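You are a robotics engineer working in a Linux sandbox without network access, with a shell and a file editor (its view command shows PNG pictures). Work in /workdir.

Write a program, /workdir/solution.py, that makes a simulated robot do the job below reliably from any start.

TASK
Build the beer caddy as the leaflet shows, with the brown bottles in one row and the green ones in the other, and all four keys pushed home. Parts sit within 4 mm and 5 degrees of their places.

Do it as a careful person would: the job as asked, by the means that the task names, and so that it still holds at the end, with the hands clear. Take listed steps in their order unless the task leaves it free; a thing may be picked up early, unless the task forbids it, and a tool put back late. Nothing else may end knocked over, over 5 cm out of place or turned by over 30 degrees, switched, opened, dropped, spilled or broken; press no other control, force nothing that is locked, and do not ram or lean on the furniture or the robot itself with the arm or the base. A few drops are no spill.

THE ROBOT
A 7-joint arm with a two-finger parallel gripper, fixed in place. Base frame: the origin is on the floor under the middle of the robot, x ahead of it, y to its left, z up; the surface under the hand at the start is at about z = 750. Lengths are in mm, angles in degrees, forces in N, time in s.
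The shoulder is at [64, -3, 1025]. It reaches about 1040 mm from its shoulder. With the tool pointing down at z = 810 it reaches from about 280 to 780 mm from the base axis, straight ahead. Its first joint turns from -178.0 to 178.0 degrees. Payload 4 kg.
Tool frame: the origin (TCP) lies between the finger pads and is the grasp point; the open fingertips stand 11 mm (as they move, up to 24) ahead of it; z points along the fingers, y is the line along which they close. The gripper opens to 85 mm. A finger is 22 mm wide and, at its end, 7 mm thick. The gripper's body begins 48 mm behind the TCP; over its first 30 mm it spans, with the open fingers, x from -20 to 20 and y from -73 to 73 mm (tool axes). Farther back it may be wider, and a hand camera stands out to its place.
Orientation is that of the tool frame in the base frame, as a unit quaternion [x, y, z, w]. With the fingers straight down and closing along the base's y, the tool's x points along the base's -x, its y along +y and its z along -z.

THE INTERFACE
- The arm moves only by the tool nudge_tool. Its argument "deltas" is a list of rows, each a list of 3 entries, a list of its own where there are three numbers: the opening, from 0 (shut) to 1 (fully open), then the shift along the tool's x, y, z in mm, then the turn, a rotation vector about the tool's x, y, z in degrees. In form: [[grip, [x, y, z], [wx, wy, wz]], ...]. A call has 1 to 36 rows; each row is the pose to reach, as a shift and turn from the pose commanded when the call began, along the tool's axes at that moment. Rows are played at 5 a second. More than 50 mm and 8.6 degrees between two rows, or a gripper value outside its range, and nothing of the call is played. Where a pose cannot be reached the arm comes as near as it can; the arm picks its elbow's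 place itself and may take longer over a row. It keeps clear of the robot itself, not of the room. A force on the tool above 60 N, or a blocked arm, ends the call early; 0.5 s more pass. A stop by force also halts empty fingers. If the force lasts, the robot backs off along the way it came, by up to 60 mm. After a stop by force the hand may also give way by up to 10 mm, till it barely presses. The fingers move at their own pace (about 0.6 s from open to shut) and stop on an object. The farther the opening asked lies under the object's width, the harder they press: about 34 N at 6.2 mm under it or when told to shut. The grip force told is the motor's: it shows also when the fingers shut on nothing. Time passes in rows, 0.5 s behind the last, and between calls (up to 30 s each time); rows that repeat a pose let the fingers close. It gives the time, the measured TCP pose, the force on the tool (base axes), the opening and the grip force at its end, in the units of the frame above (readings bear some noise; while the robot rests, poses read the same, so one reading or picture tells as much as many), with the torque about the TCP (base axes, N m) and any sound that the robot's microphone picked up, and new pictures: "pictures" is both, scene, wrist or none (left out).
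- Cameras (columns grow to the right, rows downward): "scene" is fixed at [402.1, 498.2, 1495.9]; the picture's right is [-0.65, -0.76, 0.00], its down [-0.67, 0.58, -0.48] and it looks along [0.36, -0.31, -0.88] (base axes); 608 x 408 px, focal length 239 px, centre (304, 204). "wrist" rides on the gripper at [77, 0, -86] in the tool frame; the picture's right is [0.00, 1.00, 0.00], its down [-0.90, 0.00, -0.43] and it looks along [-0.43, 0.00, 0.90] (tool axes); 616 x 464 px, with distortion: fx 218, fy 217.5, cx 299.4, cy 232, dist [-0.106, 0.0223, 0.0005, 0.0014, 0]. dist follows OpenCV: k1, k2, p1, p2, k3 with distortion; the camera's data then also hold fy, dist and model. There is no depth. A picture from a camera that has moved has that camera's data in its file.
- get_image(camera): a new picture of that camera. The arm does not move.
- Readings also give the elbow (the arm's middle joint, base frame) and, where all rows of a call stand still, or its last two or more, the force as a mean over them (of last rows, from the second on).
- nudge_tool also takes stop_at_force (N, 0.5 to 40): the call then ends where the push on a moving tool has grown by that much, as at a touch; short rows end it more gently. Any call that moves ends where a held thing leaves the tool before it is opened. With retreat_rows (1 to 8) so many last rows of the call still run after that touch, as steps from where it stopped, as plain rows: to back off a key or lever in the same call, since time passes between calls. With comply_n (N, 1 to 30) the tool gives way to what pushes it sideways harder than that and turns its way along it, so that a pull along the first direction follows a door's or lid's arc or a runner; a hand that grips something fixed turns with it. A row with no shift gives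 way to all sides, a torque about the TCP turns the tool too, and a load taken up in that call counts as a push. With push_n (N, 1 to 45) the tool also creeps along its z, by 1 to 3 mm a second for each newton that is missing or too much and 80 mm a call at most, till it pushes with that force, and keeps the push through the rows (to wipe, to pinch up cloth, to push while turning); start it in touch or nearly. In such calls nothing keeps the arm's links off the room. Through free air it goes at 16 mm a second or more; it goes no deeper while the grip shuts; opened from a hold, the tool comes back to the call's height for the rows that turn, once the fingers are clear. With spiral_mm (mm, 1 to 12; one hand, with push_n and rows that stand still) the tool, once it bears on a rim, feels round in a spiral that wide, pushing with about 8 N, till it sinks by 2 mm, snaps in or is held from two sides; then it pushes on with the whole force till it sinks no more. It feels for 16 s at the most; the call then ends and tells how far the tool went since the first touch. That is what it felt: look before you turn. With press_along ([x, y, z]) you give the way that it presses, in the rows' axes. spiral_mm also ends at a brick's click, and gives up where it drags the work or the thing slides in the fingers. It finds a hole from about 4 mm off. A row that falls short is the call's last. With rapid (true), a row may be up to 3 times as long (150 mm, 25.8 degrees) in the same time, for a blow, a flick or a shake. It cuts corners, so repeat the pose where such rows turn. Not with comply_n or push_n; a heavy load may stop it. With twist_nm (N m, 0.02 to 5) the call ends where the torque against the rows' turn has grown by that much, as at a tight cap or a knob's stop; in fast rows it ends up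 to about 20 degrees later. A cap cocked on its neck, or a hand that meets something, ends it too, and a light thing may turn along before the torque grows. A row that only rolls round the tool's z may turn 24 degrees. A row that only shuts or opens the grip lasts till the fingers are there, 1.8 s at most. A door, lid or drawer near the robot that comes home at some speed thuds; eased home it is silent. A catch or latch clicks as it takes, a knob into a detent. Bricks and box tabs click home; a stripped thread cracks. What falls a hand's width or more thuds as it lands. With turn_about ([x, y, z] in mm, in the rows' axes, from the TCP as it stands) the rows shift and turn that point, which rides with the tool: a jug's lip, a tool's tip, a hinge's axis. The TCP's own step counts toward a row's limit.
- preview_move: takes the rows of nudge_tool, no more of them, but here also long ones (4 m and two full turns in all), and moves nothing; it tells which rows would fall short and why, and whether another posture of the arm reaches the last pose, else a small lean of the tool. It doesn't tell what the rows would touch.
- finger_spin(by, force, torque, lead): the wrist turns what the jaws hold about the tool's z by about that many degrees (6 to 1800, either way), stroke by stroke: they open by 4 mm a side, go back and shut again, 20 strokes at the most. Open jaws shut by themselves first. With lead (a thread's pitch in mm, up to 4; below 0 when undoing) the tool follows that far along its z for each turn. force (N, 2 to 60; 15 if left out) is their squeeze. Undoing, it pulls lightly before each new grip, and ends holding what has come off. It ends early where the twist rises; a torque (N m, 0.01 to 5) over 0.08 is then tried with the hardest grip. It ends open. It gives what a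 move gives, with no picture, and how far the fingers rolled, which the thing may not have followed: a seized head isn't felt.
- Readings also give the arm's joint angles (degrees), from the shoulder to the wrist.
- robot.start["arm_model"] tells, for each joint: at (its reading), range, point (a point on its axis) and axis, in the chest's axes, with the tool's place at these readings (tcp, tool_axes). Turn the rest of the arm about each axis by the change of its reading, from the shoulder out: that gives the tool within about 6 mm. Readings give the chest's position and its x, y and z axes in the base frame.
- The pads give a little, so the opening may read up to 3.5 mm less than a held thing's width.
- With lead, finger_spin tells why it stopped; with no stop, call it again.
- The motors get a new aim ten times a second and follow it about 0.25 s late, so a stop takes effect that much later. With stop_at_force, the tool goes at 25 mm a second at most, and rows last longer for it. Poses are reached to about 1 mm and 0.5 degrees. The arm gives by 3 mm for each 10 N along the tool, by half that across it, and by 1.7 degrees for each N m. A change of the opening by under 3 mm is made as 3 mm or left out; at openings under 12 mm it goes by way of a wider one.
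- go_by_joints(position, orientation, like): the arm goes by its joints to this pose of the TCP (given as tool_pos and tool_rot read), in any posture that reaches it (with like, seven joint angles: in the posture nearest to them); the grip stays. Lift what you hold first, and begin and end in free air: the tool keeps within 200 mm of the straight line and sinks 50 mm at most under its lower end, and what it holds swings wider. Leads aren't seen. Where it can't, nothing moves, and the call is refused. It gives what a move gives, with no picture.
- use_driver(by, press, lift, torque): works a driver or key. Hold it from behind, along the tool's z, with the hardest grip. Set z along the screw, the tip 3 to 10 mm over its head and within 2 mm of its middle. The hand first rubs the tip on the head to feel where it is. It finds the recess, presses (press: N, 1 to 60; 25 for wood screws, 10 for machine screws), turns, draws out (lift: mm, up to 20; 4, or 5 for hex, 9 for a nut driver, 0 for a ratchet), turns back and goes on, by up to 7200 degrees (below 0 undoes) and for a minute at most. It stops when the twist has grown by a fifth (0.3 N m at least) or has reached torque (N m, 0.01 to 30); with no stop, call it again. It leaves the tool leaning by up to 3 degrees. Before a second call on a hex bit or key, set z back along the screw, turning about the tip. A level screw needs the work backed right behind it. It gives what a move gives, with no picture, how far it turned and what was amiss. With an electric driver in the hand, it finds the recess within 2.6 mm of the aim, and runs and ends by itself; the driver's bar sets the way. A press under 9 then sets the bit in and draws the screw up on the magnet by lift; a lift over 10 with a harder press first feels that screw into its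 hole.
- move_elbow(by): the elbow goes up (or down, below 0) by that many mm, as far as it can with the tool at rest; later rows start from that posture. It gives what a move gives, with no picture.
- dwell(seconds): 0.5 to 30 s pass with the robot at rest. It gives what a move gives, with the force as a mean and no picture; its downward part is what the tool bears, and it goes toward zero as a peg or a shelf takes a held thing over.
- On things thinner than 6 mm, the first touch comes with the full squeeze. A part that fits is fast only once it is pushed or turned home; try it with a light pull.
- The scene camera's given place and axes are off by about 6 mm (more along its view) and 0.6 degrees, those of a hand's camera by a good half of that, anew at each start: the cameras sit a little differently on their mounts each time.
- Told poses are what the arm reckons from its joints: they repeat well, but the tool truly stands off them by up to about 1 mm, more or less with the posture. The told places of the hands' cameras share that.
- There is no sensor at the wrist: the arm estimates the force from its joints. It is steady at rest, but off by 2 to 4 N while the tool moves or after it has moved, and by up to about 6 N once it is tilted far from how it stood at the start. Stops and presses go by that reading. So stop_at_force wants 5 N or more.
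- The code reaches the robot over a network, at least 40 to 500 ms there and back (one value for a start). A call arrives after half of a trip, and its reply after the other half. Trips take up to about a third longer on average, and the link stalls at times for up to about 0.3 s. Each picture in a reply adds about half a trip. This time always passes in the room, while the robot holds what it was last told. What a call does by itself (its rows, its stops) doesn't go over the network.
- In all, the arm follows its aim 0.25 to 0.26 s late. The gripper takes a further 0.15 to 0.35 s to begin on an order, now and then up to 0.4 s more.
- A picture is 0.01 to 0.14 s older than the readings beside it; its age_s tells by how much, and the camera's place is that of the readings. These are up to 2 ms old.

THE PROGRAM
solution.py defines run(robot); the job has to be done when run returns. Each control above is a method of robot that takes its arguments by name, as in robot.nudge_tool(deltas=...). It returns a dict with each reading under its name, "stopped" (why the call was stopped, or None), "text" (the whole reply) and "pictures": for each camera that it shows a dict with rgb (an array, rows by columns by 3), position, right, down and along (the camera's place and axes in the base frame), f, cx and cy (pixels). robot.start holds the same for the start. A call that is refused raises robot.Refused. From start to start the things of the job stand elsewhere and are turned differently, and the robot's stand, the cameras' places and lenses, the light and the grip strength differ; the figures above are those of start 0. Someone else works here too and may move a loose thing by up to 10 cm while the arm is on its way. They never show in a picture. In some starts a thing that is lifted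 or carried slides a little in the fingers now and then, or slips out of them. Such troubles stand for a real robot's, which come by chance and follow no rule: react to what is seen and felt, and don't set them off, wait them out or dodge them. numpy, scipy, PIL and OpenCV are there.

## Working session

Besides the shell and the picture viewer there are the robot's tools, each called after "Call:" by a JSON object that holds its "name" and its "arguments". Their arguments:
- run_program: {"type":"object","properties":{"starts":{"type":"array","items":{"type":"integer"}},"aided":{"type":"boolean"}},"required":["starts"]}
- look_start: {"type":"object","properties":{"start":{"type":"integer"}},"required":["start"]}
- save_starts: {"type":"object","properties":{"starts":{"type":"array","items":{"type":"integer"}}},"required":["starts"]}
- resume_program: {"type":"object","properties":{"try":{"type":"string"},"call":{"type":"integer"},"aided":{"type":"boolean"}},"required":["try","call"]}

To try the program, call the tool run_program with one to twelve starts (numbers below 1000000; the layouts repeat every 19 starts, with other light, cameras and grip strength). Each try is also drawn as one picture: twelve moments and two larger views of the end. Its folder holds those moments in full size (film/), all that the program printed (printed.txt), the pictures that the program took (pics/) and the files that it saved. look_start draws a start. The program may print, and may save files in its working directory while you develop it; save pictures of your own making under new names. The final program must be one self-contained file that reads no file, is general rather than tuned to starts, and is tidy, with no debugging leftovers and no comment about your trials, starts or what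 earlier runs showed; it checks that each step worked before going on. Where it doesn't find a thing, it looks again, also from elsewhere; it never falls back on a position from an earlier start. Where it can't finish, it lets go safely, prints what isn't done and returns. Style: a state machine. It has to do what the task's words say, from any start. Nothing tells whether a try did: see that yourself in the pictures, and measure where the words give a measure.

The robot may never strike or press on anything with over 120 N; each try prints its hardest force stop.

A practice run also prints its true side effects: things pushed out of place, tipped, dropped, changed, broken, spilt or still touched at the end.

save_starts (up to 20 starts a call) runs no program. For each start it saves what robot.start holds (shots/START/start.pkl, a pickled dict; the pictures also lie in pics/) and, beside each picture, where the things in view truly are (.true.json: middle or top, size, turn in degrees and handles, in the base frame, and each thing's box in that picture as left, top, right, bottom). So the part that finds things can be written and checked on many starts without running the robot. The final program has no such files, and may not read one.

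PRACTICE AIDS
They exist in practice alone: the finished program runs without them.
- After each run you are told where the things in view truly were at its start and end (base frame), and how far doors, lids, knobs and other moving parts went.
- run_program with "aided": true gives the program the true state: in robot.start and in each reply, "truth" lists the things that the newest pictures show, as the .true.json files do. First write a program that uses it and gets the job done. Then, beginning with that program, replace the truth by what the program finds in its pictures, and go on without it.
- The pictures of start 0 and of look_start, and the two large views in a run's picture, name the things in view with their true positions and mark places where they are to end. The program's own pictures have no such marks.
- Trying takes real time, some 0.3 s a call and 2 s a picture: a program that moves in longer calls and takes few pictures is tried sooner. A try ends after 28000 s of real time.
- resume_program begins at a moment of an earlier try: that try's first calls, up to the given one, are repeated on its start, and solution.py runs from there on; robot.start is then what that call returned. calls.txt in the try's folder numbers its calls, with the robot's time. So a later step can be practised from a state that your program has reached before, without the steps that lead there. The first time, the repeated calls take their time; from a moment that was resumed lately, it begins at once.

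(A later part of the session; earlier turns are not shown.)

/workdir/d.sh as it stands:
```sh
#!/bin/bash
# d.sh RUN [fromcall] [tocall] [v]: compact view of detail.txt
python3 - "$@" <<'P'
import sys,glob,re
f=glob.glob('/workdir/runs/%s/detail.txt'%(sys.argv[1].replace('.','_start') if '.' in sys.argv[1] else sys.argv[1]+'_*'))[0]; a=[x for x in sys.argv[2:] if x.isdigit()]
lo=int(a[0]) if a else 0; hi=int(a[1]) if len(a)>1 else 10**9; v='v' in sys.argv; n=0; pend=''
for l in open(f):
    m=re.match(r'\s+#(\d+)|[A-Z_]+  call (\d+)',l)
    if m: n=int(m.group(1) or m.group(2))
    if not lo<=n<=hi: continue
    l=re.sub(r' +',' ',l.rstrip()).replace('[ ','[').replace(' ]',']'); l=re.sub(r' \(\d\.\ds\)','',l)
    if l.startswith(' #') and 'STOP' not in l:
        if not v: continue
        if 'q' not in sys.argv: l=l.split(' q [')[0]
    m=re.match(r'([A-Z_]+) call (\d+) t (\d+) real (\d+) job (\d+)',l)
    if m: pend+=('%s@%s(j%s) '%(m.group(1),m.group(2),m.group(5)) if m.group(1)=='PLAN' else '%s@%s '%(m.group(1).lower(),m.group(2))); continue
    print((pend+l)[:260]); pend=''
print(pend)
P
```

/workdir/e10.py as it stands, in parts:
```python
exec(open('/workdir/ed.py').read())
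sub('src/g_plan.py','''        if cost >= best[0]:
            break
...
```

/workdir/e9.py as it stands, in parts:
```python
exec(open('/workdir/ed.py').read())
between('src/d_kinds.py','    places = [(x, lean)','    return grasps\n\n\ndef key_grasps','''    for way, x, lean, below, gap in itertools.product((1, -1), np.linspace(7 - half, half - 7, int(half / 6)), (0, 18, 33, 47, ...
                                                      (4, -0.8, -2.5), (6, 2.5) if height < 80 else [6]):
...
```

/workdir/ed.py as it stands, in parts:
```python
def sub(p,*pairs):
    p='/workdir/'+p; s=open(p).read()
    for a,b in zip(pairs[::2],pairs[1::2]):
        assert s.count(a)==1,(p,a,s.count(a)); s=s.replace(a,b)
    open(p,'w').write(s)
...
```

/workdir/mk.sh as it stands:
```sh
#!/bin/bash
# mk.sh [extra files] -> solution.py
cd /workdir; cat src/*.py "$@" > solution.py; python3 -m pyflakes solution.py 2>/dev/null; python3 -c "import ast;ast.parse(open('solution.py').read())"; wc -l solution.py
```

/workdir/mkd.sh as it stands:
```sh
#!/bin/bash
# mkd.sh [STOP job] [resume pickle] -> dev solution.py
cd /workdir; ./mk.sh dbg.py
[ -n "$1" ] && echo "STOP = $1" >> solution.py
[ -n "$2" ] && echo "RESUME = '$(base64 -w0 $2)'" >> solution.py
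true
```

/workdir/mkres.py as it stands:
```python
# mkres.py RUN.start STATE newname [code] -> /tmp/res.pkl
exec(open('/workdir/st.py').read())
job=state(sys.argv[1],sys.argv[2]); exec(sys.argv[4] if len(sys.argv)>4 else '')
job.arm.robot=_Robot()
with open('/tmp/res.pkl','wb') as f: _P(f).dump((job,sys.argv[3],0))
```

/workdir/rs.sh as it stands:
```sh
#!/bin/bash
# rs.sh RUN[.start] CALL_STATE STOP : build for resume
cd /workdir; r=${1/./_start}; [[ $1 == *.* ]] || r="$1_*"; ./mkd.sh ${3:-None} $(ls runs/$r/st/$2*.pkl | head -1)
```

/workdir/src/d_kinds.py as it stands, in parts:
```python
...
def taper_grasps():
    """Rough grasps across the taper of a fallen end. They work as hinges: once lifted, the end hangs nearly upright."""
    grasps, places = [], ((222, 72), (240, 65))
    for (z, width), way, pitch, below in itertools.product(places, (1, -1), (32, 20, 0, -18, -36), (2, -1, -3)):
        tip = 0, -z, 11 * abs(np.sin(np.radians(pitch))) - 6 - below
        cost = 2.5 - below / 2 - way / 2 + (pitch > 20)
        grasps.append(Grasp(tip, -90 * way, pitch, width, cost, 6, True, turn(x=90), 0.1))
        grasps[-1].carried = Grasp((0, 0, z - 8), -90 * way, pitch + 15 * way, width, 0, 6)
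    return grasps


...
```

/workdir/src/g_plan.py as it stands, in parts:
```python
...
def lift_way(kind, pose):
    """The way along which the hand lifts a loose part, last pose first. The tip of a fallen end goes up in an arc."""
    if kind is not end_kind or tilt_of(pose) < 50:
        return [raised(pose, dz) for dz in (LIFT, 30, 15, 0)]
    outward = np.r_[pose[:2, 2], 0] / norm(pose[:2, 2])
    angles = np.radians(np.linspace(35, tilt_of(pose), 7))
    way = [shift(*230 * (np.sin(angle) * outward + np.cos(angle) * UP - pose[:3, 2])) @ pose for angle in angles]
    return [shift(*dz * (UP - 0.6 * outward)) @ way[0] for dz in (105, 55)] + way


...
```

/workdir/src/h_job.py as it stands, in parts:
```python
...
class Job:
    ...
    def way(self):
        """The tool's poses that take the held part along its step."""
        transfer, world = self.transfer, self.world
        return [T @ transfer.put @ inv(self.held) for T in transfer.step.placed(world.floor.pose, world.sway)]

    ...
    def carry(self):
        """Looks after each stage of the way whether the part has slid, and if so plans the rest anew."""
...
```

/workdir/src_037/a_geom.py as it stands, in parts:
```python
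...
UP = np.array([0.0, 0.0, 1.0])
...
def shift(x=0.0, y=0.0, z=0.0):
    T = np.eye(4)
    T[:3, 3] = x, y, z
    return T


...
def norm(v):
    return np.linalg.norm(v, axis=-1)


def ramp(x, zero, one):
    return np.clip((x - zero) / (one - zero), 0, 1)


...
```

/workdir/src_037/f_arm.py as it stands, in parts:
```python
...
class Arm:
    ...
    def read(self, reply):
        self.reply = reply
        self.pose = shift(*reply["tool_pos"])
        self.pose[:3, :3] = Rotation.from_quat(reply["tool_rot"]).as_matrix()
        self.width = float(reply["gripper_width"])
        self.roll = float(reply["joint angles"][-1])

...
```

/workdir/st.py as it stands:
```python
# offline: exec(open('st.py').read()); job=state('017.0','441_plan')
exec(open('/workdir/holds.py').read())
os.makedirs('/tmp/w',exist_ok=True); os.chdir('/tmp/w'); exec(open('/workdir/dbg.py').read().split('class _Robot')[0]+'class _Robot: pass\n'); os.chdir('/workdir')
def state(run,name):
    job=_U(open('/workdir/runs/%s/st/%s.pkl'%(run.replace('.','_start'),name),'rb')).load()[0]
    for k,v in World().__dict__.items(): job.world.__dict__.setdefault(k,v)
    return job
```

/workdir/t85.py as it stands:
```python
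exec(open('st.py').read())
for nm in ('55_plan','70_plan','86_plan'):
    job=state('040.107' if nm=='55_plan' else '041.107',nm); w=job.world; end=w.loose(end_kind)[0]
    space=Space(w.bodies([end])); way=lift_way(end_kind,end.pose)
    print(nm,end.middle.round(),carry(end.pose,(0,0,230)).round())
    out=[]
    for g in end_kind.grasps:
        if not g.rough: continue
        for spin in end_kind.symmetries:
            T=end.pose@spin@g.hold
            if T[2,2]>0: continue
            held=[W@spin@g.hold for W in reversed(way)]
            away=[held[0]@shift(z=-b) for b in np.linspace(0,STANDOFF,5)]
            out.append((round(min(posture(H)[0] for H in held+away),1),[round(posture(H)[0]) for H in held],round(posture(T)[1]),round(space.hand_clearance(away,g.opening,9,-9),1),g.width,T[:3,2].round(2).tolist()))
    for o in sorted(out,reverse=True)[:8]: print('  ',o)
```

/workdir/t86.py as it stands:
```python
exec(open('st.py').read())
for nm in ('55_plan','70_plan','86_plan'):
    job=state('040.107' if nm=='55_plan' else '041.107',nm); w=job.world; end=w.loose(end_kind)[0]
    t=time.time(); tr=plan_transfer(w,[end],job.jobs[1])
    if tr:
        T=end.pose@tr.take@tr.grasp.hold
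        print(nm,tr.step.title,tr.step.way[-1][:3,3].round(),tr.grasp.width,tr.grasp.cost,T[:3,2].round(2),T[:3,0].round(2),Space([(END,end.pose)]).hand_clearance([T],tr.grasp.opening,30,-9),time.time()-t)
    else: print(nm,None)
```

```bash
cd /workdir && cat > /tmp/e.py <<'E'
exec(open('ed.py').read())
sub('src/g_plan.py','    return [shift(*dz * (UP - 0.6 * outward)) @ way[0] for dz in (105, 55)] + way','''    tip = carry(way[0], 230 * UP) * (1, 1, 0)
    inward = -0.6 * ramp(norm(tip), 560, 680) * tip / norm(tip)
    return [shift(*dz * (UP + inward)) @ way[0] for dz in (110, 55)] + way''',
'''last pose first. The tip of a fallen end goes up in an arc."""''','''last pose first. The tip of a fallen end goes up in an arc,
    and where that is far out, toward the robot."""''')
sub('src/d_kinds.py','(32, 20, 0, -18, -36), (2, -1, -3)):','(20, 0, -18, -36, -48), (2, -1, -3)):','(pitch > 20)','(pitch < -40)')
E
python3 /tmp/e.py; ./mk.sh; OMP_NUM_THREADS=1 timeout 500 python3 t86.py; OMP_NUM_THREADS=1 timeout 300 python3 t85.py | grep -A3 plan; sed -n 1,18p dbg.py
```

```text
2812 solution.py
55_plan set down the end [ 655. -125.  750.] 72 3.0 [ 0.  -0.6 -0.8] [ 0.  -0.8  0.6] 2.8040509108745653 0.8941700458526611
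70_plan set down the end [ 655. -125.  750.] 72 2.0 [-0.1 -0.5 -0.9] [-0.1 -0.9  0.5] 3.1312762833940866 0.44908761978149414
86_plan set down the end [ 505. -200.  750.] 72 2.0 [-0.3 -0.4 -0.9] [-0.4 -0.8  0.5] 3.1312762833940724 0.4304215908050537
55_plan [ 514. -624.  776.] [ 514. -719.  762.]
   (np.float64(20.2), [22, 20, 21, 22, 26, 31, 37, 42, 44], -69, 9, 72, [0.0, -0.63, -0.77])
   (np.float64(20.0), [21, 20, 20, 22, 25, 30, 37, 41, 43], -69, 9, 72, [0.0, -0.63, -0.77])
   (np.float64(19.8), [21, 20, 20, 22, 25, 30, 36, 41, 42], -68, 9, 72, [0.0, -0.63, -0.77])
--
70_plan [ 487. -606.  776.] [ 470. -699.  762.]
   (np.float64(25.0), [26, 25, 25, 26, 28, 31, 34, 39, 41], -81, np.float64(8.2), 72, [-0.14, -0.62, -0.77])
   (np.float64(24.7), [26, 25, 25, 26, 27, 30, 34, 39, 40], -81, 9, 72, [-0.14, -0.62, -0.77])
   (np.float64(24.4), [26, 25, 24, 25, 27, 30, 33, 38, 40], -81, 9, 72, [-0.14, -0.62, -0.77])
--
86_plan [ 430. -572.  775.] [ 378. -651.  763.]
   (np.float64(22.8), [31, 31, 30, 28, 27, 25, 23, 28, 24], -99, np.float64(5.6), 72, [-0.41, -0.51, -0.76])
   (np.float64(22.2), [31, 30, 29, 28, 26, 24, 22, 28, 24], -99, np.float64(8.6), 72, [-0.41, -0.51, -0.76])
   (np.float64(22.1), [29, 29, 28, 27, 25, 24, 22, 28, 25], -98, np.float64(3.1), 65, [-0.41, -0.51, -0.76])


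# ================= dev only
import pickle as _pk, time as _time, os as _os, traceback as _tb, io as _io
np.set_printoptions(precision=1, suppress=True, linewidth=200)
RESUME = None
STOP = None
_G = globals()
_LOG = []
def _registry():
    reg = {}
    for n, v in list(_G.items()):
        if isinstance(v, (Shape, Kind)) or (isinstance(v, type) and v.__module__ == Job.__module__): reg[n] = v
        if isinstance(v, Kind):
            for i, g in enumerate(v.grasps): reg['%s#%d' % (n, i)] = g
    return reg
_REG = _registry(); _IDS = {id(v): n for n, v in _REG.items()}
class _P(_pk.Pickler):
```

```bash
cd /workdir && ./rs.sh 040.107 55_plan 2
```

```text
2952 solution.py
```

Call:
{"name": "resume_program", "arguments": {"try": "040_start107", "call": 142, "aided": true}}

```text
start 107: the program ran to its end; ended at 758 s after 99 calls; force stops 0; side effects: none; picture: runs/042_start107/film.png
truly, at the start (base frame, mm): caddy floor middle [575.0, -36.0, 763.0], turned 1.0 degrees; caddy end middle [515.0, -487.0, 892.0], turned -90.0 degrees; caddy side middle [515.0, -399.0, 798.0], turned 0.0 degrees; short divider middle [435.0, -267.0, 788.0], turned -90.0 degrees; caddy end middle [515.0, -443.0, 892.0], turned -90.0 degrees; caddy side middle [515.0, -355.0, 798.0], turned 0.0 degrees; short divider middle [595.0, -267.0, 788.0], turned -90.0 degrees; long divider middle [515.0, -311.0, 790.0], turned 0.0 degrees; caddy handle middle [512.0, 226.0, 778.0], turned -5.0 degrees; wedge key middle [505.0, 173.0, 780.0], turned -122.0 degrees; wedge key middle [417.0, 114.0, 757.0], turned 44.0 degrees; wedge key middle [604.0, 179.0, 780.0], turned -62.0 degrees; wedge key middle [747.0, 141.0, 772.0], turned 140.0 degrees; amber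 ale bottle middle [397.0, 299.0, 853.0], turned 28.0 degrees; amber ale bottle middle [517.0, 295.0, 853.0], turned -95.0 degrees; amber ale bottle middle [634.0, 281.0, 853.0], turned -35.0 degrees
truly, at the end (base frame, mm): caddy floor middle [494.0, -52.0, 763.0], turned 80.0 degrees; caddy end middle [477.0, -153.0, 884.0], turned 80.0 degrees; caddy side middle [515.0, -399.0, 798.0], turned 0.0 degrees; short divider middle [435.0, -267.0, 788.0], turned -90.0 degrees; caddy end middle [511.0, 49.0, 884.0], turned -100.0 degrees; caddy side middle [515.0, -355.0, 798.0], turned 0.0 degrees; short divider middle [595.0, -267.0, 788.0], turned -90.0 degrees; long divider middle [515.0, -311.0, 790.0], turned 0.0 degrees; caddy handle middle [512.0, 226.0, 778.0], turned -5.0 degrees; wedge key middle [417.0, 114.0, 757.0], turned 44.0 degrees; wedge key middle [604.0, 179.0, 780.0], turned -62.0 degrees; wedge key middle [747.0, 141.0, 772.0], turned 140.0 degrees; amber ale bottle middle [397.0, 299.0, 853.0], turned 28.0 degrees; amber ale bottle middle [517.0, 295.0, 853.0], turned -95.0 degrees; amber ale bottle middle [634.0, 281.0, 853.0], turned -35.0 degrees; pale ale bottle middle [388.0, 389.0, 853.0], turned 5.0 degrees
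Trouble: the end is not where it was
Not done: floor key, floor key, side, side, long divider, short divider, short divider, brown bottle, brown bottle, brown bottle, green bottle, green bottle, green bottle, handle into one end, handle into the other end, handle key, handle key
END job 2 calls 154 t 757 real 357
```

```bash
cd /workdir && ./d.sh 042.107 0 400 | cut -c1-200 | head -70; python3 mkres.py 038.109 593_plan rise && ./mkd.sh None /tmp/res.pkl
```

```text
PLAN@55(j1)  plan set down the end: end at [513.5 -624. 776.4] tilt 98 g48 -> [655. -125. 750.]
inspect@55 pick@55  UNEXPECTED caddy end [515.0, -624.0, 768.0] yaw 90.0 tilt 99 off 9
 [0] refit pic 59 end d [0. 0.2 0. -0.3 -0. 0.] sh 0.37 n 46 T-est [1.5 -8.3 1.4] yaw -0.3 tilt 99/98.4
TROUBLE the end is not where it was
recover@59 rise@60 survey@60  [1] panel pic 77 end at [514.1 -624.8 775.6] z [0. 99. -15.] sh 0.95 n 1819 score 2.30 T-est [0.9 -7.6 0.3] yaw -0.4 tilt 99/98.4 (10.1s)
 check_panels ['end'] (18.0s)
 [2] key pic 77 score 0.88 at [504.8 171.7 780.] z [0. 0. 100.] T-est [-94.6 45.7 -23.] yaw -15.1 tilt 90/0.0
 [3] key pic 77 score 0.91 at [604. 178.4 780.] z [0. 0. 100.] T-est [28.2 195.8 -23.] yaw 16.8 tilt 90/0.0
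 [4] key pic 77 score 0.93 at [416.5 113. 757.] z [-100. 0. 0.] T-est [-0. 0.4 -1.1] yaw -38.1 tilt 90/90.0
 [5] key pic 77 score 0.80 at [746.6 140.7 772.] z [0. 0. 100.] T-est [227.2 240.3 -15.] yaw -4.0 tilt 90/0.0
 [6] key pic 77 score 0.88 at [175.4 -432.2 757.] z [-100. 0. 0.] T-est [-0. 416.4 -428.1] yaw 23.7 tilt 90/90.0
 [7] stock pic 77 ['handl 511,225 t0', 'short 434,-267 t0', 'short 594,-267 t0', 'long 514,-311 t0', 'side 514,-355 t0', 'side 514,-399 t0', 'end 514,-624 t98', 'brown 517,293 t0', 'brown 633,280 t0',
examine@77  [8] panel pic 88 end at [513.6 -624. 776.5] z [-1. 99. -15.] sh 0.91 n 3217 score 2.90 T-est [1.5 -8.4 1.3] yaw -0.4 tilt 99/98.8 (11.3s)
PLAN@88(j1)  plan set down the end: end at [513.6 -624. 776.5] tilt 98 g48 -> [655. -125. 750.]
inspect@88 pick@88  [9] refit pic 92 end d [1.4 0.8 -0.2 -0.2 -0.1 -0.7] sh 0.35 n 40 T-est [0.1 -8.1 2.1] yaw 0.4 tilt 99/98.6
 UNEXPECTED caddy end [514.0, -624.0, 767.0] yaw 90.0 tilt 99 off 10
hang@98  UNEXPECTED caddy end [472.0, -576.0, 1017.0] yaw -90.0 tilt 9 off 86
 [11] hang pic 100 d [1.8 1.5 1.1 -0.1 -0.1 0.] sh 0.91 n 125 T-est [1.5 -0.4 0.9] yaw -0.4 tilt 9/9.3 (11.3s)
carry@100  UNEXPECTED caddy end [557.0, -127.0, 1009.0] yaw -18.0 tilt 17 off 16
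 UNEXPECTED beer caddy leaflet [886.0, -60.0, 883.0] yaw -91.0 tilt 0 off 268
 [13] slide pic 104 SLID [-0.5 -0.2 11.4] y -1.3 sh 0.79 n 233 T-est [0.8 0.3 0.8] yaw 1.8 tilt 17/17.4
 [14] slide pic 106 still y -2.0 sh 0.78 n 233 T-est [1. -1.7 0.6] yaw -0.3 tilt 0/0.3
approach@106 align@107  [15] slide pic 108 still y -1.7 sh 0.77 n 233 T-est [1.3 -1.3 1.2] yaw -0.1 tilt 0/0.2
 [16] hold pic 108 xzp [-0.4 0.3 0.6] cad [-0.9 -0.1 -0. -0. 0.] sh 0.84 n 214 sup 0.80 T-est [1.3 -0.2 1.6] yaw -0.2 tilt 0/0.4 | T-est [0.9 -0.4 0.]
insert@108 seat@109  touch beyond 0.7
release@112 examine@114  [17] panel pic 123 end at [654.5 -124.2 884.3] z [-0. -0. 100.] sh 0.81 n 1337 score 1.65 T-est [-0.1 -0.6 -0.3] yaw -0.1 tilt 0/0.2
PLAN@123(j1)  plan end: end at [654.5 -124.2 884.3] tilt 0 g2 -> [-102. 0. 0.]
inspect@123 pick@123  [18] refit pic 125 end d [0.2 0.3 0.] sh 0.92 n 195 T-est [-0.2 -0.2 -0.3] yaw -0.2 tilt 0/0.2
carry@130  [20] slide pic 132 still y -0.2 sh 0.77 n 94 T-est [-0.7 -0.9 -0.8] yaw -0.1 tilt 6/6.2
 [21] slide pic 134 still y -0.7 sh 0.75 n 94 T-est [-0.1 -0.2 -0.5] yaw -0.5 tilt 0/0.3
approach@134 align@135  [22] slide pic 136 still y -0.3 sh 0.73 n 94 T-est [0.2 -0.7 -0.7] yaw -0.0 tilt 0/0.3
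 [23] hold pic 136 xzp [-0.4 0.7 -0.1] cad [-0.5 0.5 -0.7 0.1 0.] sh 0.90 n 188 sup 0.81 T-est [-0.3 -0.7 0.1] yaw -0.0 tilt 0/0.3 | T-est [0.4 -1. 0.7]
insert@136  touch beyond -0.3
seat@141  [24] hold pic 143 xzp [-0.1 -0.1 0.1] cad [0.5 -0.1 -0.8 0.1 0.] sh 0.89 n 187 sup 0.85 T-est [-0.8 0. 0.6] yaw -0.3 tilt 1/0.5 | T-est [-0. -0.9 0.8]
 [25] hold pic 145 xzp [-0. 0.1 0.] cad [-0.3 -0.3 -0.7 0.1 0.] sh 0.84 n 176 sup 0.87 T-est [-0.5 -0.8 0.4] yaw -0.2 tilt 1/0.7 | T-est [0.3 -0.7 0.7]
 [26] hold pic 147 xzp [-0.2 -0.3 -0.] cad [0.6 0. -0.7 0. 0.] sh 0.83 n 174 sup 0.86 T-est [-1.3 -0.9 0.5] yaw -0.4 tilt 1/0.4 | T-est [0.7 -0.5 0.7]
 [27] hold pic 149 xzp [-0.2 -0.3 0.] cad [-0.4 0.1 -0.7 -0. 0.] sh 0.90 n 189 sup 0.89 T-est [-1.2 -0.2 0.6] yaw -0.4 tilt 1/0.5 | T-est [1.1 -0.7 0.7]
 [28] hold pic 151 xzp [-0.2 -0.3 -0.] cad [0.1 0. -0.5 0. 0.] sh 0.88 n 185 sup 0.88 T-est [-0.6 -0.5 0.5] yaw -0.4 tilt 1/0.5 | T-est [1. -0.7 0.5]
release@151 verify@153  [29] seat pic 154 d [-0.3 0.1 -0. -0.3 -0.1 -0.3] cad [0.9 -0.4 -0.8 0. 0.] sh 0.92 n 193 err 0.09 T-est [0.2 0. 0.8] yaw -0.2 tilt 0/0.3
PLAN@154(j2) 
2952 solution.py
```

Call:
{"name": "resume_program", "arguments": {"try": "037_start109", "call": 831, "aided": true}}

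```text
start 109: the program ran to its end; ended at 2344 s after 101 calls; force stops 0; side effects: none; picture: runs/043_start109/film.png
truly, at the start (base frame, mm): caddy floor middle [548.0, 17.0, 763.0], turned 92.0 degrees; caddy end middle [566.0, -422.0, 892.0], turned -85.0 degrees; caddy side middle [559.0, -334.0, 798.0], turned 5.0 degrees; short divider middle [469.0, -209.0, 788.0], turned -85.0 degrees; caddy end middle [562.0, -378.0, 892.0], turned -85.0 degrees; caddy side middle [555.0, -290.0, 798.0], turned 5.0 degrees; short divider middle [628.0, -196.0, 788.0], turned -85.0 degrees; long divider middle [552.0, -247.0, 790.0], turned 5.0 degrees; caddy handle middle [530.0, 271.0, 778.0], turned 0.0 degrees; wedge key middle [400.0, 175.0, 762.0], turned 6.0 degrees; wedge key middle [451.0, 200.0, 780.0], turned -137.0 degrees; wedge key middle [532.0, 208.0, 780.0], turned -170.0 degrees; wedge key middle [717.0, 221.0, 757.0], turned -22.0 degrees; amber ale bottle middle [385.0, 355.0, 853.0], turned 81.0 degrees; amber ale bottle middle [530.0, 340.0, 853.0], turned -90.0 degrees; amber ale bottle middle [635.0, 340.0, 853.0], turned -90.0 degrees
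truly, at the end (base frame, mm): caddy floor middle [523.0, 0.0, 763.0], turned 89.0 degrees; caddy end middle [522.0, -103.0, 884.0], turned -91.0 degrees; caddy side middle [591.0, -1.0, 825.0], turned 89.0 degrees; short divider middle [523.0, -33.0, 806.0], turned -90.0 degrees; caddy end middle [524.0, 102.0, 884.0], turned -91.0 degrees; caddy side middle [455.0, 0.0, 825.0], turned 89.0 degrees; short divider middle [524.0, 32.0, 806.0], turned -91.0 degrees; long divider middle [523.0, 0.0, 803.0], turned 89.0 degrees; caddy handle middle [523.0, -1.0, 996.0], turned -91.0 degrees; wedge key middle [525.0, 116.0, 1004.0], turned 89.0 degrees; wedge key middle [521.0, -117.0, 776.0], turned 89.0 degrees; wedge key middle [522.0, -117.0, 1004.0], turned -90.0 degrees; amber ale bottle middle [488.0, -65.0, 871.0], turned 16.0 degrees; amber ale bottle middle [490.0, 67.0, 871.0], turned -121.0 degrees; amber ale bottle middle [489.0, 1.0, 871.0], turned -124.0 degrees; pale ale bottle middle [558.0, 65.0, 871.0], turned -136.0 degrees
END job 19 calls 101 t 2344 real 340
```

```bash
cd /workdir && ./d.sh 043.109 0 400 | cut -c1-170 | grep -v "key pic" | head -40; grep -n "stock pic 77" runs/042_start107/detail.txt | cut -c1-500; sed -n '/^def fit_key/,/^def locate_caddy/p' src/e_find.py | head -150
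```

```text
rise@0 survey@0  UNEXPECTED caddy handle [524.0, -1.0, 996.0] yaw -91.0 tilt 0 off 5
 UNEXPECTED wedge key [779.0, 192.0, 757.0] yaw 18.0 tilt 90 off 68
 check_panels []
 [2] stock pic 17 ['key 779,192 t90'] (13.3s)
 [3] seat pic 17 d [-2.1 -0.2 -0.1 0.4 -0. 0.1] cad [0.3 0.1 0.4 0. -1.9] sh 0.79 n 785 err 0.13 T-est [0.4 -0.2 -0.5] yaw -0.3 tilt 0/0.4 (25.5s)
examine@17 PLAN@17(j18)  plan None
 plan None
make_room@17  push key [779.3 192.4 757.] [-79.8 -5.3 0.]
survey@25  UNEXPECTED wedge key [709.0, 163.0, 757.0] yaw 45.0 tilt 90 off 26
 check_panels []
 [5] stock pic 42 ['key 709,163 t90']
 [6] seat pic 42 d [-0. -0.2 0.1 0.5 -0. -0.] cad [0.1 0.1 0.6 -0. 0.1] sh 0.79 n 746 err 0.18 T-est [0.5 -0.2 -0.8] yaw -0.3 tilt 0/0.6 (20.2s)
examine@42 PLAN@42(j18)  plan set down the key: key at [709.9 163.4 757.] tilt 90 g52 -> [445. 383.9 765.]
pick@49  [8] refit pic 54 key d [0.6 -0.1 -0.1] sh 0.78 n 85 T-est [-0. 0.5 -1.] yaw 0.2 tilt 90/90.0
carry@59  [10] slide pic 63 still y -0.0 sh 0.80 n 73 T-est [-0.3 -0.1 -1.5] yaw -4.1 tilt 90/90.2
approach@63 align@64  [11] slide pic 65 still y 0.2 sh 0.80 n 73 T-est [0.4 -0.5 -0.7] yaw -9.0 tilt 90/90.2
 [12] hold pic 65 xzp [0.3 0.2 -0.1] cad [0. 0. 0. 0. 0.] sh 0.82 n 98 sup 0.67 T-est [0.7 -0.5 -0.5] yaw -31.2 tilt 90/90.0 | T-est [0.2 1.1 0.]
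insert@65 seat@66  touch beyond -0.0
release@69 examine@71 PLAN@71(j18)  plan handle key: key at [429.3 399.9 765.] tilt 90 g16 -> [-115.4 0. 232.]
 plan handle key: key at [430.7 399. 765.] tilt 90 g16 -> [-115.4 0. 232.]
pick@76  [14] refit pic 79 key d [-0.7 1.3 -0.3] sh 0.78 n 73 T-est [0. -0.9 -1.] yaw -8.4 tilt 90/90.0
carry@84  [16] slide pic 88 still y 0.1 sh 0.78 n 88 T-est [-0.2 -0.9 -0.7] yaw 0.6 tilt 1/0.2
approach@88 align@89  [17] slide pic 90 still y -0.0 sh 0.78 n 88 T-est [-0.1 -1. -1.3] yaw 0.6 tilt 1/0.2
 [18] hold pic 90 xzp [0. 0.4 0.] cad [-0.5 0.6 0.7 0. -0.2] sh 0.77 n 68 sup 0.81 T-est [0.1 -0.8 -0.9] yaw 0.6 tilt 1/0.3 | T-est [0.7 0.5 -0.7]
insert@90 seat@93  touch beyond 0.2
release@96 verify@98  [19] seat pic 99 d [-0.7 -0.1 0.1 0. 0.1 -0.] cad [0.1 -0.3 0.8 -0.2 -0.8] sh 0.69 n 43 err 0.18 T-est [-1. -0.1 -0.9] yaw 0.9 tilt 0/0.1
PLAN@99(j19) finish@99 
31:   [7] stock pic 77 ['handl 511,225 t0', 'short 434,-267 t0', 'short 594,-267 t0', 'long  514,-311 t0', 'side 514,-355 t0', 'side 514,-399 t0', 'end 514,-624 t98', 'brown 517,293 t0', 'brown 633,280 t0', 'brown 397,298 t0', 'green 629,372 t0', 'green 507,386 t0', 'green 388,388 t0', 'key 416,112 t90', 'key 603,178 t0', 'key 504,171 t0', 'key 746,140 t0'] (15.1s)
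def fit_key(views, world, head):
    """Tries the ways a key can rest or lean near a point, and returns the best score and pose."""
    ground, offers = world.ground(head), []
    others = [(shape, T) for shape, T in world.bodies() if shape is not KEY]
    rests = [(np.eye(4), ground + 33, 180), (turn(y=90), ground + 7, 360), (turn(x=90), ground + 11, 360),
             (turn(x=180), ground + 11, 180)]
    if ground > TABLE and norm(carry(world.tray, SOCKETS)[:, :2] - head[:2]).min() < 12:
        rests[0] = np.eye(4), ground + SOCKET_TOP + 11, 180

    def offer(start, search, leeway, leans):
        fit = fit_pose(views, alone(KEY), settle(views, key_kind, start, search)[1], leeway, others, (2, 1.5))
        points = carry(fit.pose, KEY.surface)
        gap = Space([(shape, T) for shape, T in others if shape is not TRAY or leans]).clearance(points, 9)
        handicap = 0.04 * max(0, -1 - gap, (gap - 2) * leans) + 0.1 * (fit.pose[2, 2] < -0.7)
        if leans:
            handicap += 0.07 + 0.15 * ramp(overhang(others, points, carry(fit.pose, KEY_BALANCE)), 1, 7)
        offers.append((0.7 * likeness(views, key_kind, fit.pose)[0] + 0.5 * fit.share - handicap, fit.pose))

    def orange_spot(heights):
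        around, lump = box(np.arange(-14, 15, 2), np.arange(-14, 15, 2), heights), box((-6, 6), (-6, 6), (-6, 6))
        spots = around + (head[0], head[1], 0)
        return spots[(evidence(views, "orange", spots[:, None] + lump).mean(1) - 0.004 * norm(around[:, :2])).argmax()]

    for rest, z, period in rests:
        x, y, _ = orange_spot([z])
        tried = [flat(x + dx, y + dy, z, yaw) @ rest @ shift(*-KEY_HEAD)
                 for yaw in range(0, period, 15) for dx in (-2, 0, 2) for dy in (-2, 0, 2)]
        offer(tried[likeness(views, key_kind, tried).argmax()], level_leeway(1.5, 8), level_leeway(1.5, 6), False)
    turns = poses_from(np.c_[np.zeros((1500, 3)), Rotation.random(1500, 0).as_rotvec(degrees=True)])
    tried = shift(*orange_spot(np.arange(TABLE + 7, ground + 40, 2))) @ turns @ shift(*-KEY_HEAD)
    leaning = [*tried[np.argsort(-likeness(views, key_kind, tried))[:5]]]
    for start in leaning + [pose for _, pose in sorted(offers, key=lambda offer: -offer[0])[:3]]:
        offer(start, (2, 2, 3, 12, 12, 12), (1.5, 1.5, 1.5, 6, 6, 6), True)
    return max(offers, key=lambda offer: offer[0])


def find_keys(chart, world, count, known):
    """Poses of up to `count` loose keys. The orange spots are looked at and, while keys are missing, the faint ones
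    and the places where keys were."""
    offers = [(0.45, carry(pose, KEY_HEAD)) for pose in known]
    for z in TABLE + np.arange(8, 45, 9):
        pattern = [("orange", z, 1.0, circle(4, 0, 6)), ("orange", z, -1.0, circle(21, 0, 16))]
        offers += [(score, np.array([x, y, z])) for score, x, y, _ in chart.peaks(pattern, count=8, apart=18)
                   if score > 0.35]
    found, tried = [], [carry(t.pose, KEY_HEAD) for t in world.built(key_kind)]
    for score, head in sorted(offers, key=lambda offer: -offer[0]):
        wanted = sum(merit > 1 for merit, _ in found) < count + (score > 0.55)
        if wanted and all(norm((head - other) * (1, 1, 0.4)) > 17 for other in tried):
            fit, pose = fit_key(chart.views, world, head)
            if score + fit > 0.7 and all(norm(carry(pose, KEY_HEAD) - other) > 12 for other in tried):
                found.append((score + fit - 0.25 * world.doubted(carry(pose, KEY.centre)), pose))
            tried += [head, carry(pose, KEY_HEAD)]
    return [pose for _, pose in sorted(found, key=lambda offer: -offer[0])[:count]]


def refit(views, world, thing):
    """Fits a loose part near its last pose. The fit's `found` tells whether the part is there. A panel in the rack is
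    seen edge on, which tells little of its place along the slot."""
    others = world.bodies([thing])
    resting = np.abs(thing.pose[2, :3]).max() > 0.999
    if thing.kind in BOTTLES:
        fit = refit_bottle(views, thing.pose, others)
    elif thing.kind is key_kind:
        leeway = level_leeway(2, 5) if resting else (1.5, 1.5, 1, 3, 3, 3)
        fit = fit_pose(views, alone(KEY), thing.pose, leeway, others, (4, 3, 2, 2))
    else:
        leeway = level_leeway(3, 1.5) if resting else (2, 2, 1, 1, 1, 1)
        fit = fit_pose(views, alone(thing.shape), thing.pose, leeway, others, (6, 4, 3, 2))
        if thing.kind in SLATS + (end_kind,) and thing in world.loose() and not thing.strayed:
            fit.pose = fit.pose @ shift(x=0.7 * (inv(fit.pose) @ thing.pose)[0, 3])
    fit.found = fit.share > (0.4 if thing.kind in BOTTLES else 0.5) and fit.count > 12
    return fit


class Sighting:
    """The edges of a held part, just where a picture shows them, in the tool's frame.

    Later pictures tell how the part has moved about the spot where the pads bear on it. Of the six `values` of that
    move, the even ones are a slide and a swivel between the pads, and the odd ones the fingers' play.
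    """

    def __init__(self, view, kind, held, width, others):
        shape, eye = BOTTLE_CLOSE_UP if kind in BOTTLES else kind.shape, carry(inv(view.tool), view.eye)
        pads = box(np.arange(-10.5, 11), (width / 2 - 0.5, 0.5 - width / 2), fingertip(width) - np.arange(0.5, 38))
        gaps = shape.distance(carry(inv(held), pads))
        self.pivot = shift(*pads[gaps < max(gaps.min(), -0.4) + 0.3].mean(0))
        self.looseness = 3 if kind in BOTTLES or width > 50 else 1
        self.values, self.downs = np.zeros(6), []
        self.note_down(view)

        points, ways = shape.edges(carry(inv(held), eye))
        points, ways = carry(held, points), ways @ held[:3, :3].T
        pixels = view.pixels(carry(view.tool, points))
        along = view.pixels(carry(view.tool, points + ways)) - pixels
        level = np.abs(along[:, 0]) > np.abs(along[:, 1])
        kept = ~shape.hides(carry(inv(held), eye), carry(inv(held), points)) & ~fingers(width + 1).hides(eye, points)
        lengthwise = kept & ~level & view.frames(pixels) & view.past_palm(points)
        every = 1 + lengthwise.sum() // 70
        kept = kept & level | lengthwise & (np.cumsum(lengthwise) % every == 0)
        weights = shape.spacing * np.where(level, 5.5 / width, 0.085 * every * norm(along))
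        self.points, ways, self.level, weights = points[kept], ways[kept], level[kept], weights[kept]

        shown = ~np.any([body.hides(carry(inv(T), view.eye), carry(inv(T) @ view.tool, self.points))
                         for body, T in others], 0)
        self.weights = weights * shown
        offset = self.locate(view, box(*[np.arange(-2, 2.1, 0.4)] * 2, np.arange(-1, 1.1, 0.2)),
                             lambda moves: 0.5 * norm(moves / (0.9, 0.9, 0.4)) ** 2)[0]
        self.play = self.pose(offset * (0, 1, 0, 1, 0, 1))
        points = carry(view.tool @ self.pose(offset), self.points)
        pixels, _, contrast = find_edges(view, points, ways @ view.tool[:3, :3].T, 1.5)
        shown &= view.frames(pixels) & view.past_palm(carry(inv(view.tool), points))
        clear = shown & (contrast > 7)
        points[clear] = (view.eye + view.rays(pixels) * norm(points - view.eye)[:, None])[clear]
        self.points, self.weights = carry(inv(view.tool), points), weights * np.select([clear, shown], [1, 0.4], 0.7)

    def note_down(self, view):
        self.downs.append(np.arctan2(-view.tool[2, 0], -view.tool[2, 2]))

    def pose(self, values):
        return self.pivot @ screw(values) @ inv(self.pivot)

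    def locate(self, view, moves, cost):
        """Breeds the likeliest values from a list of moves between the pads, each of which has its cost. Returns them
        with the share of the edges that the picture bears out."""
        def agreement(values, which=slice(None)):
            points = carry_all(self.pivot @ poses_from(values) @ inv(self.pivot), self.points[which])
            pixels = view.pixels(carry(view.tool, points))
            weights = self.weights[which] * (view.frames(pixels) & view.past_palm(points))
            return np.sum(weights * (view.on_edge(pixels, self.level[which]) - 0.45), 1), weights.sum(1)

        chance, jitter = np.random.default_rng(len(self.downs)), np.array([0.5, 0.7, 0.7, 0.2, 0.4, 0.3])
        first = np.zeros((len(moves), 6))
        first[:, ::2] = moves
        values = first = first[np.argsort(cost(moves) - agreement(first, self.level)[0])[:400]]
        merits = np.full(len(values), -np.inf)
        for keep, scale in ((400, 1), (200, 0.5), (100, 0.4), (40, 0.3), (1, 0.15)):
            tried = chance.choice(first if scale >= 0.5 else values, 1200)
            tried[:, 1::2] = chance.choice(values[:20], 1200)[:, 1::2]
            tried += scale * jitter * chance.standard_normal(tried.shape)
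            values = np.vstack([values, tried])
            play = 0.5 * norm((tried / jitter)[:, 1::2]) ** 2
            merits = np.r_[merits, agreement(tried)[0] - cost(tried[:, ::2]) - play]
            best = np.argsort(-merits)[:keep]
            values, merits = values[best], merits[best]
        score, weight = agreement(values)
        return values[0], 0.45 + score[0] / (weight[0] + 1)

    def follow(self, view):
        """How the part has moved since the last look, whether that was a slide, and the share of its edges that the
        picture bears out. A slide goes downward, as that was at some time since the part was taken."""
```

```bash
cd /workdir && ./mk.sh && python3 unused.py; awk 'length>120{print FILENAME": "FNR}' solution.py; grep -c "dev only" solution.py; rm -rf src_044; cp -r src src_044; cp solution.py /workdir/final_044.py.txt
```

```text
2812 solution.py
const _
top run
local edges {'eye'}
local __init__ {'grasp', 'spin'}
0
```

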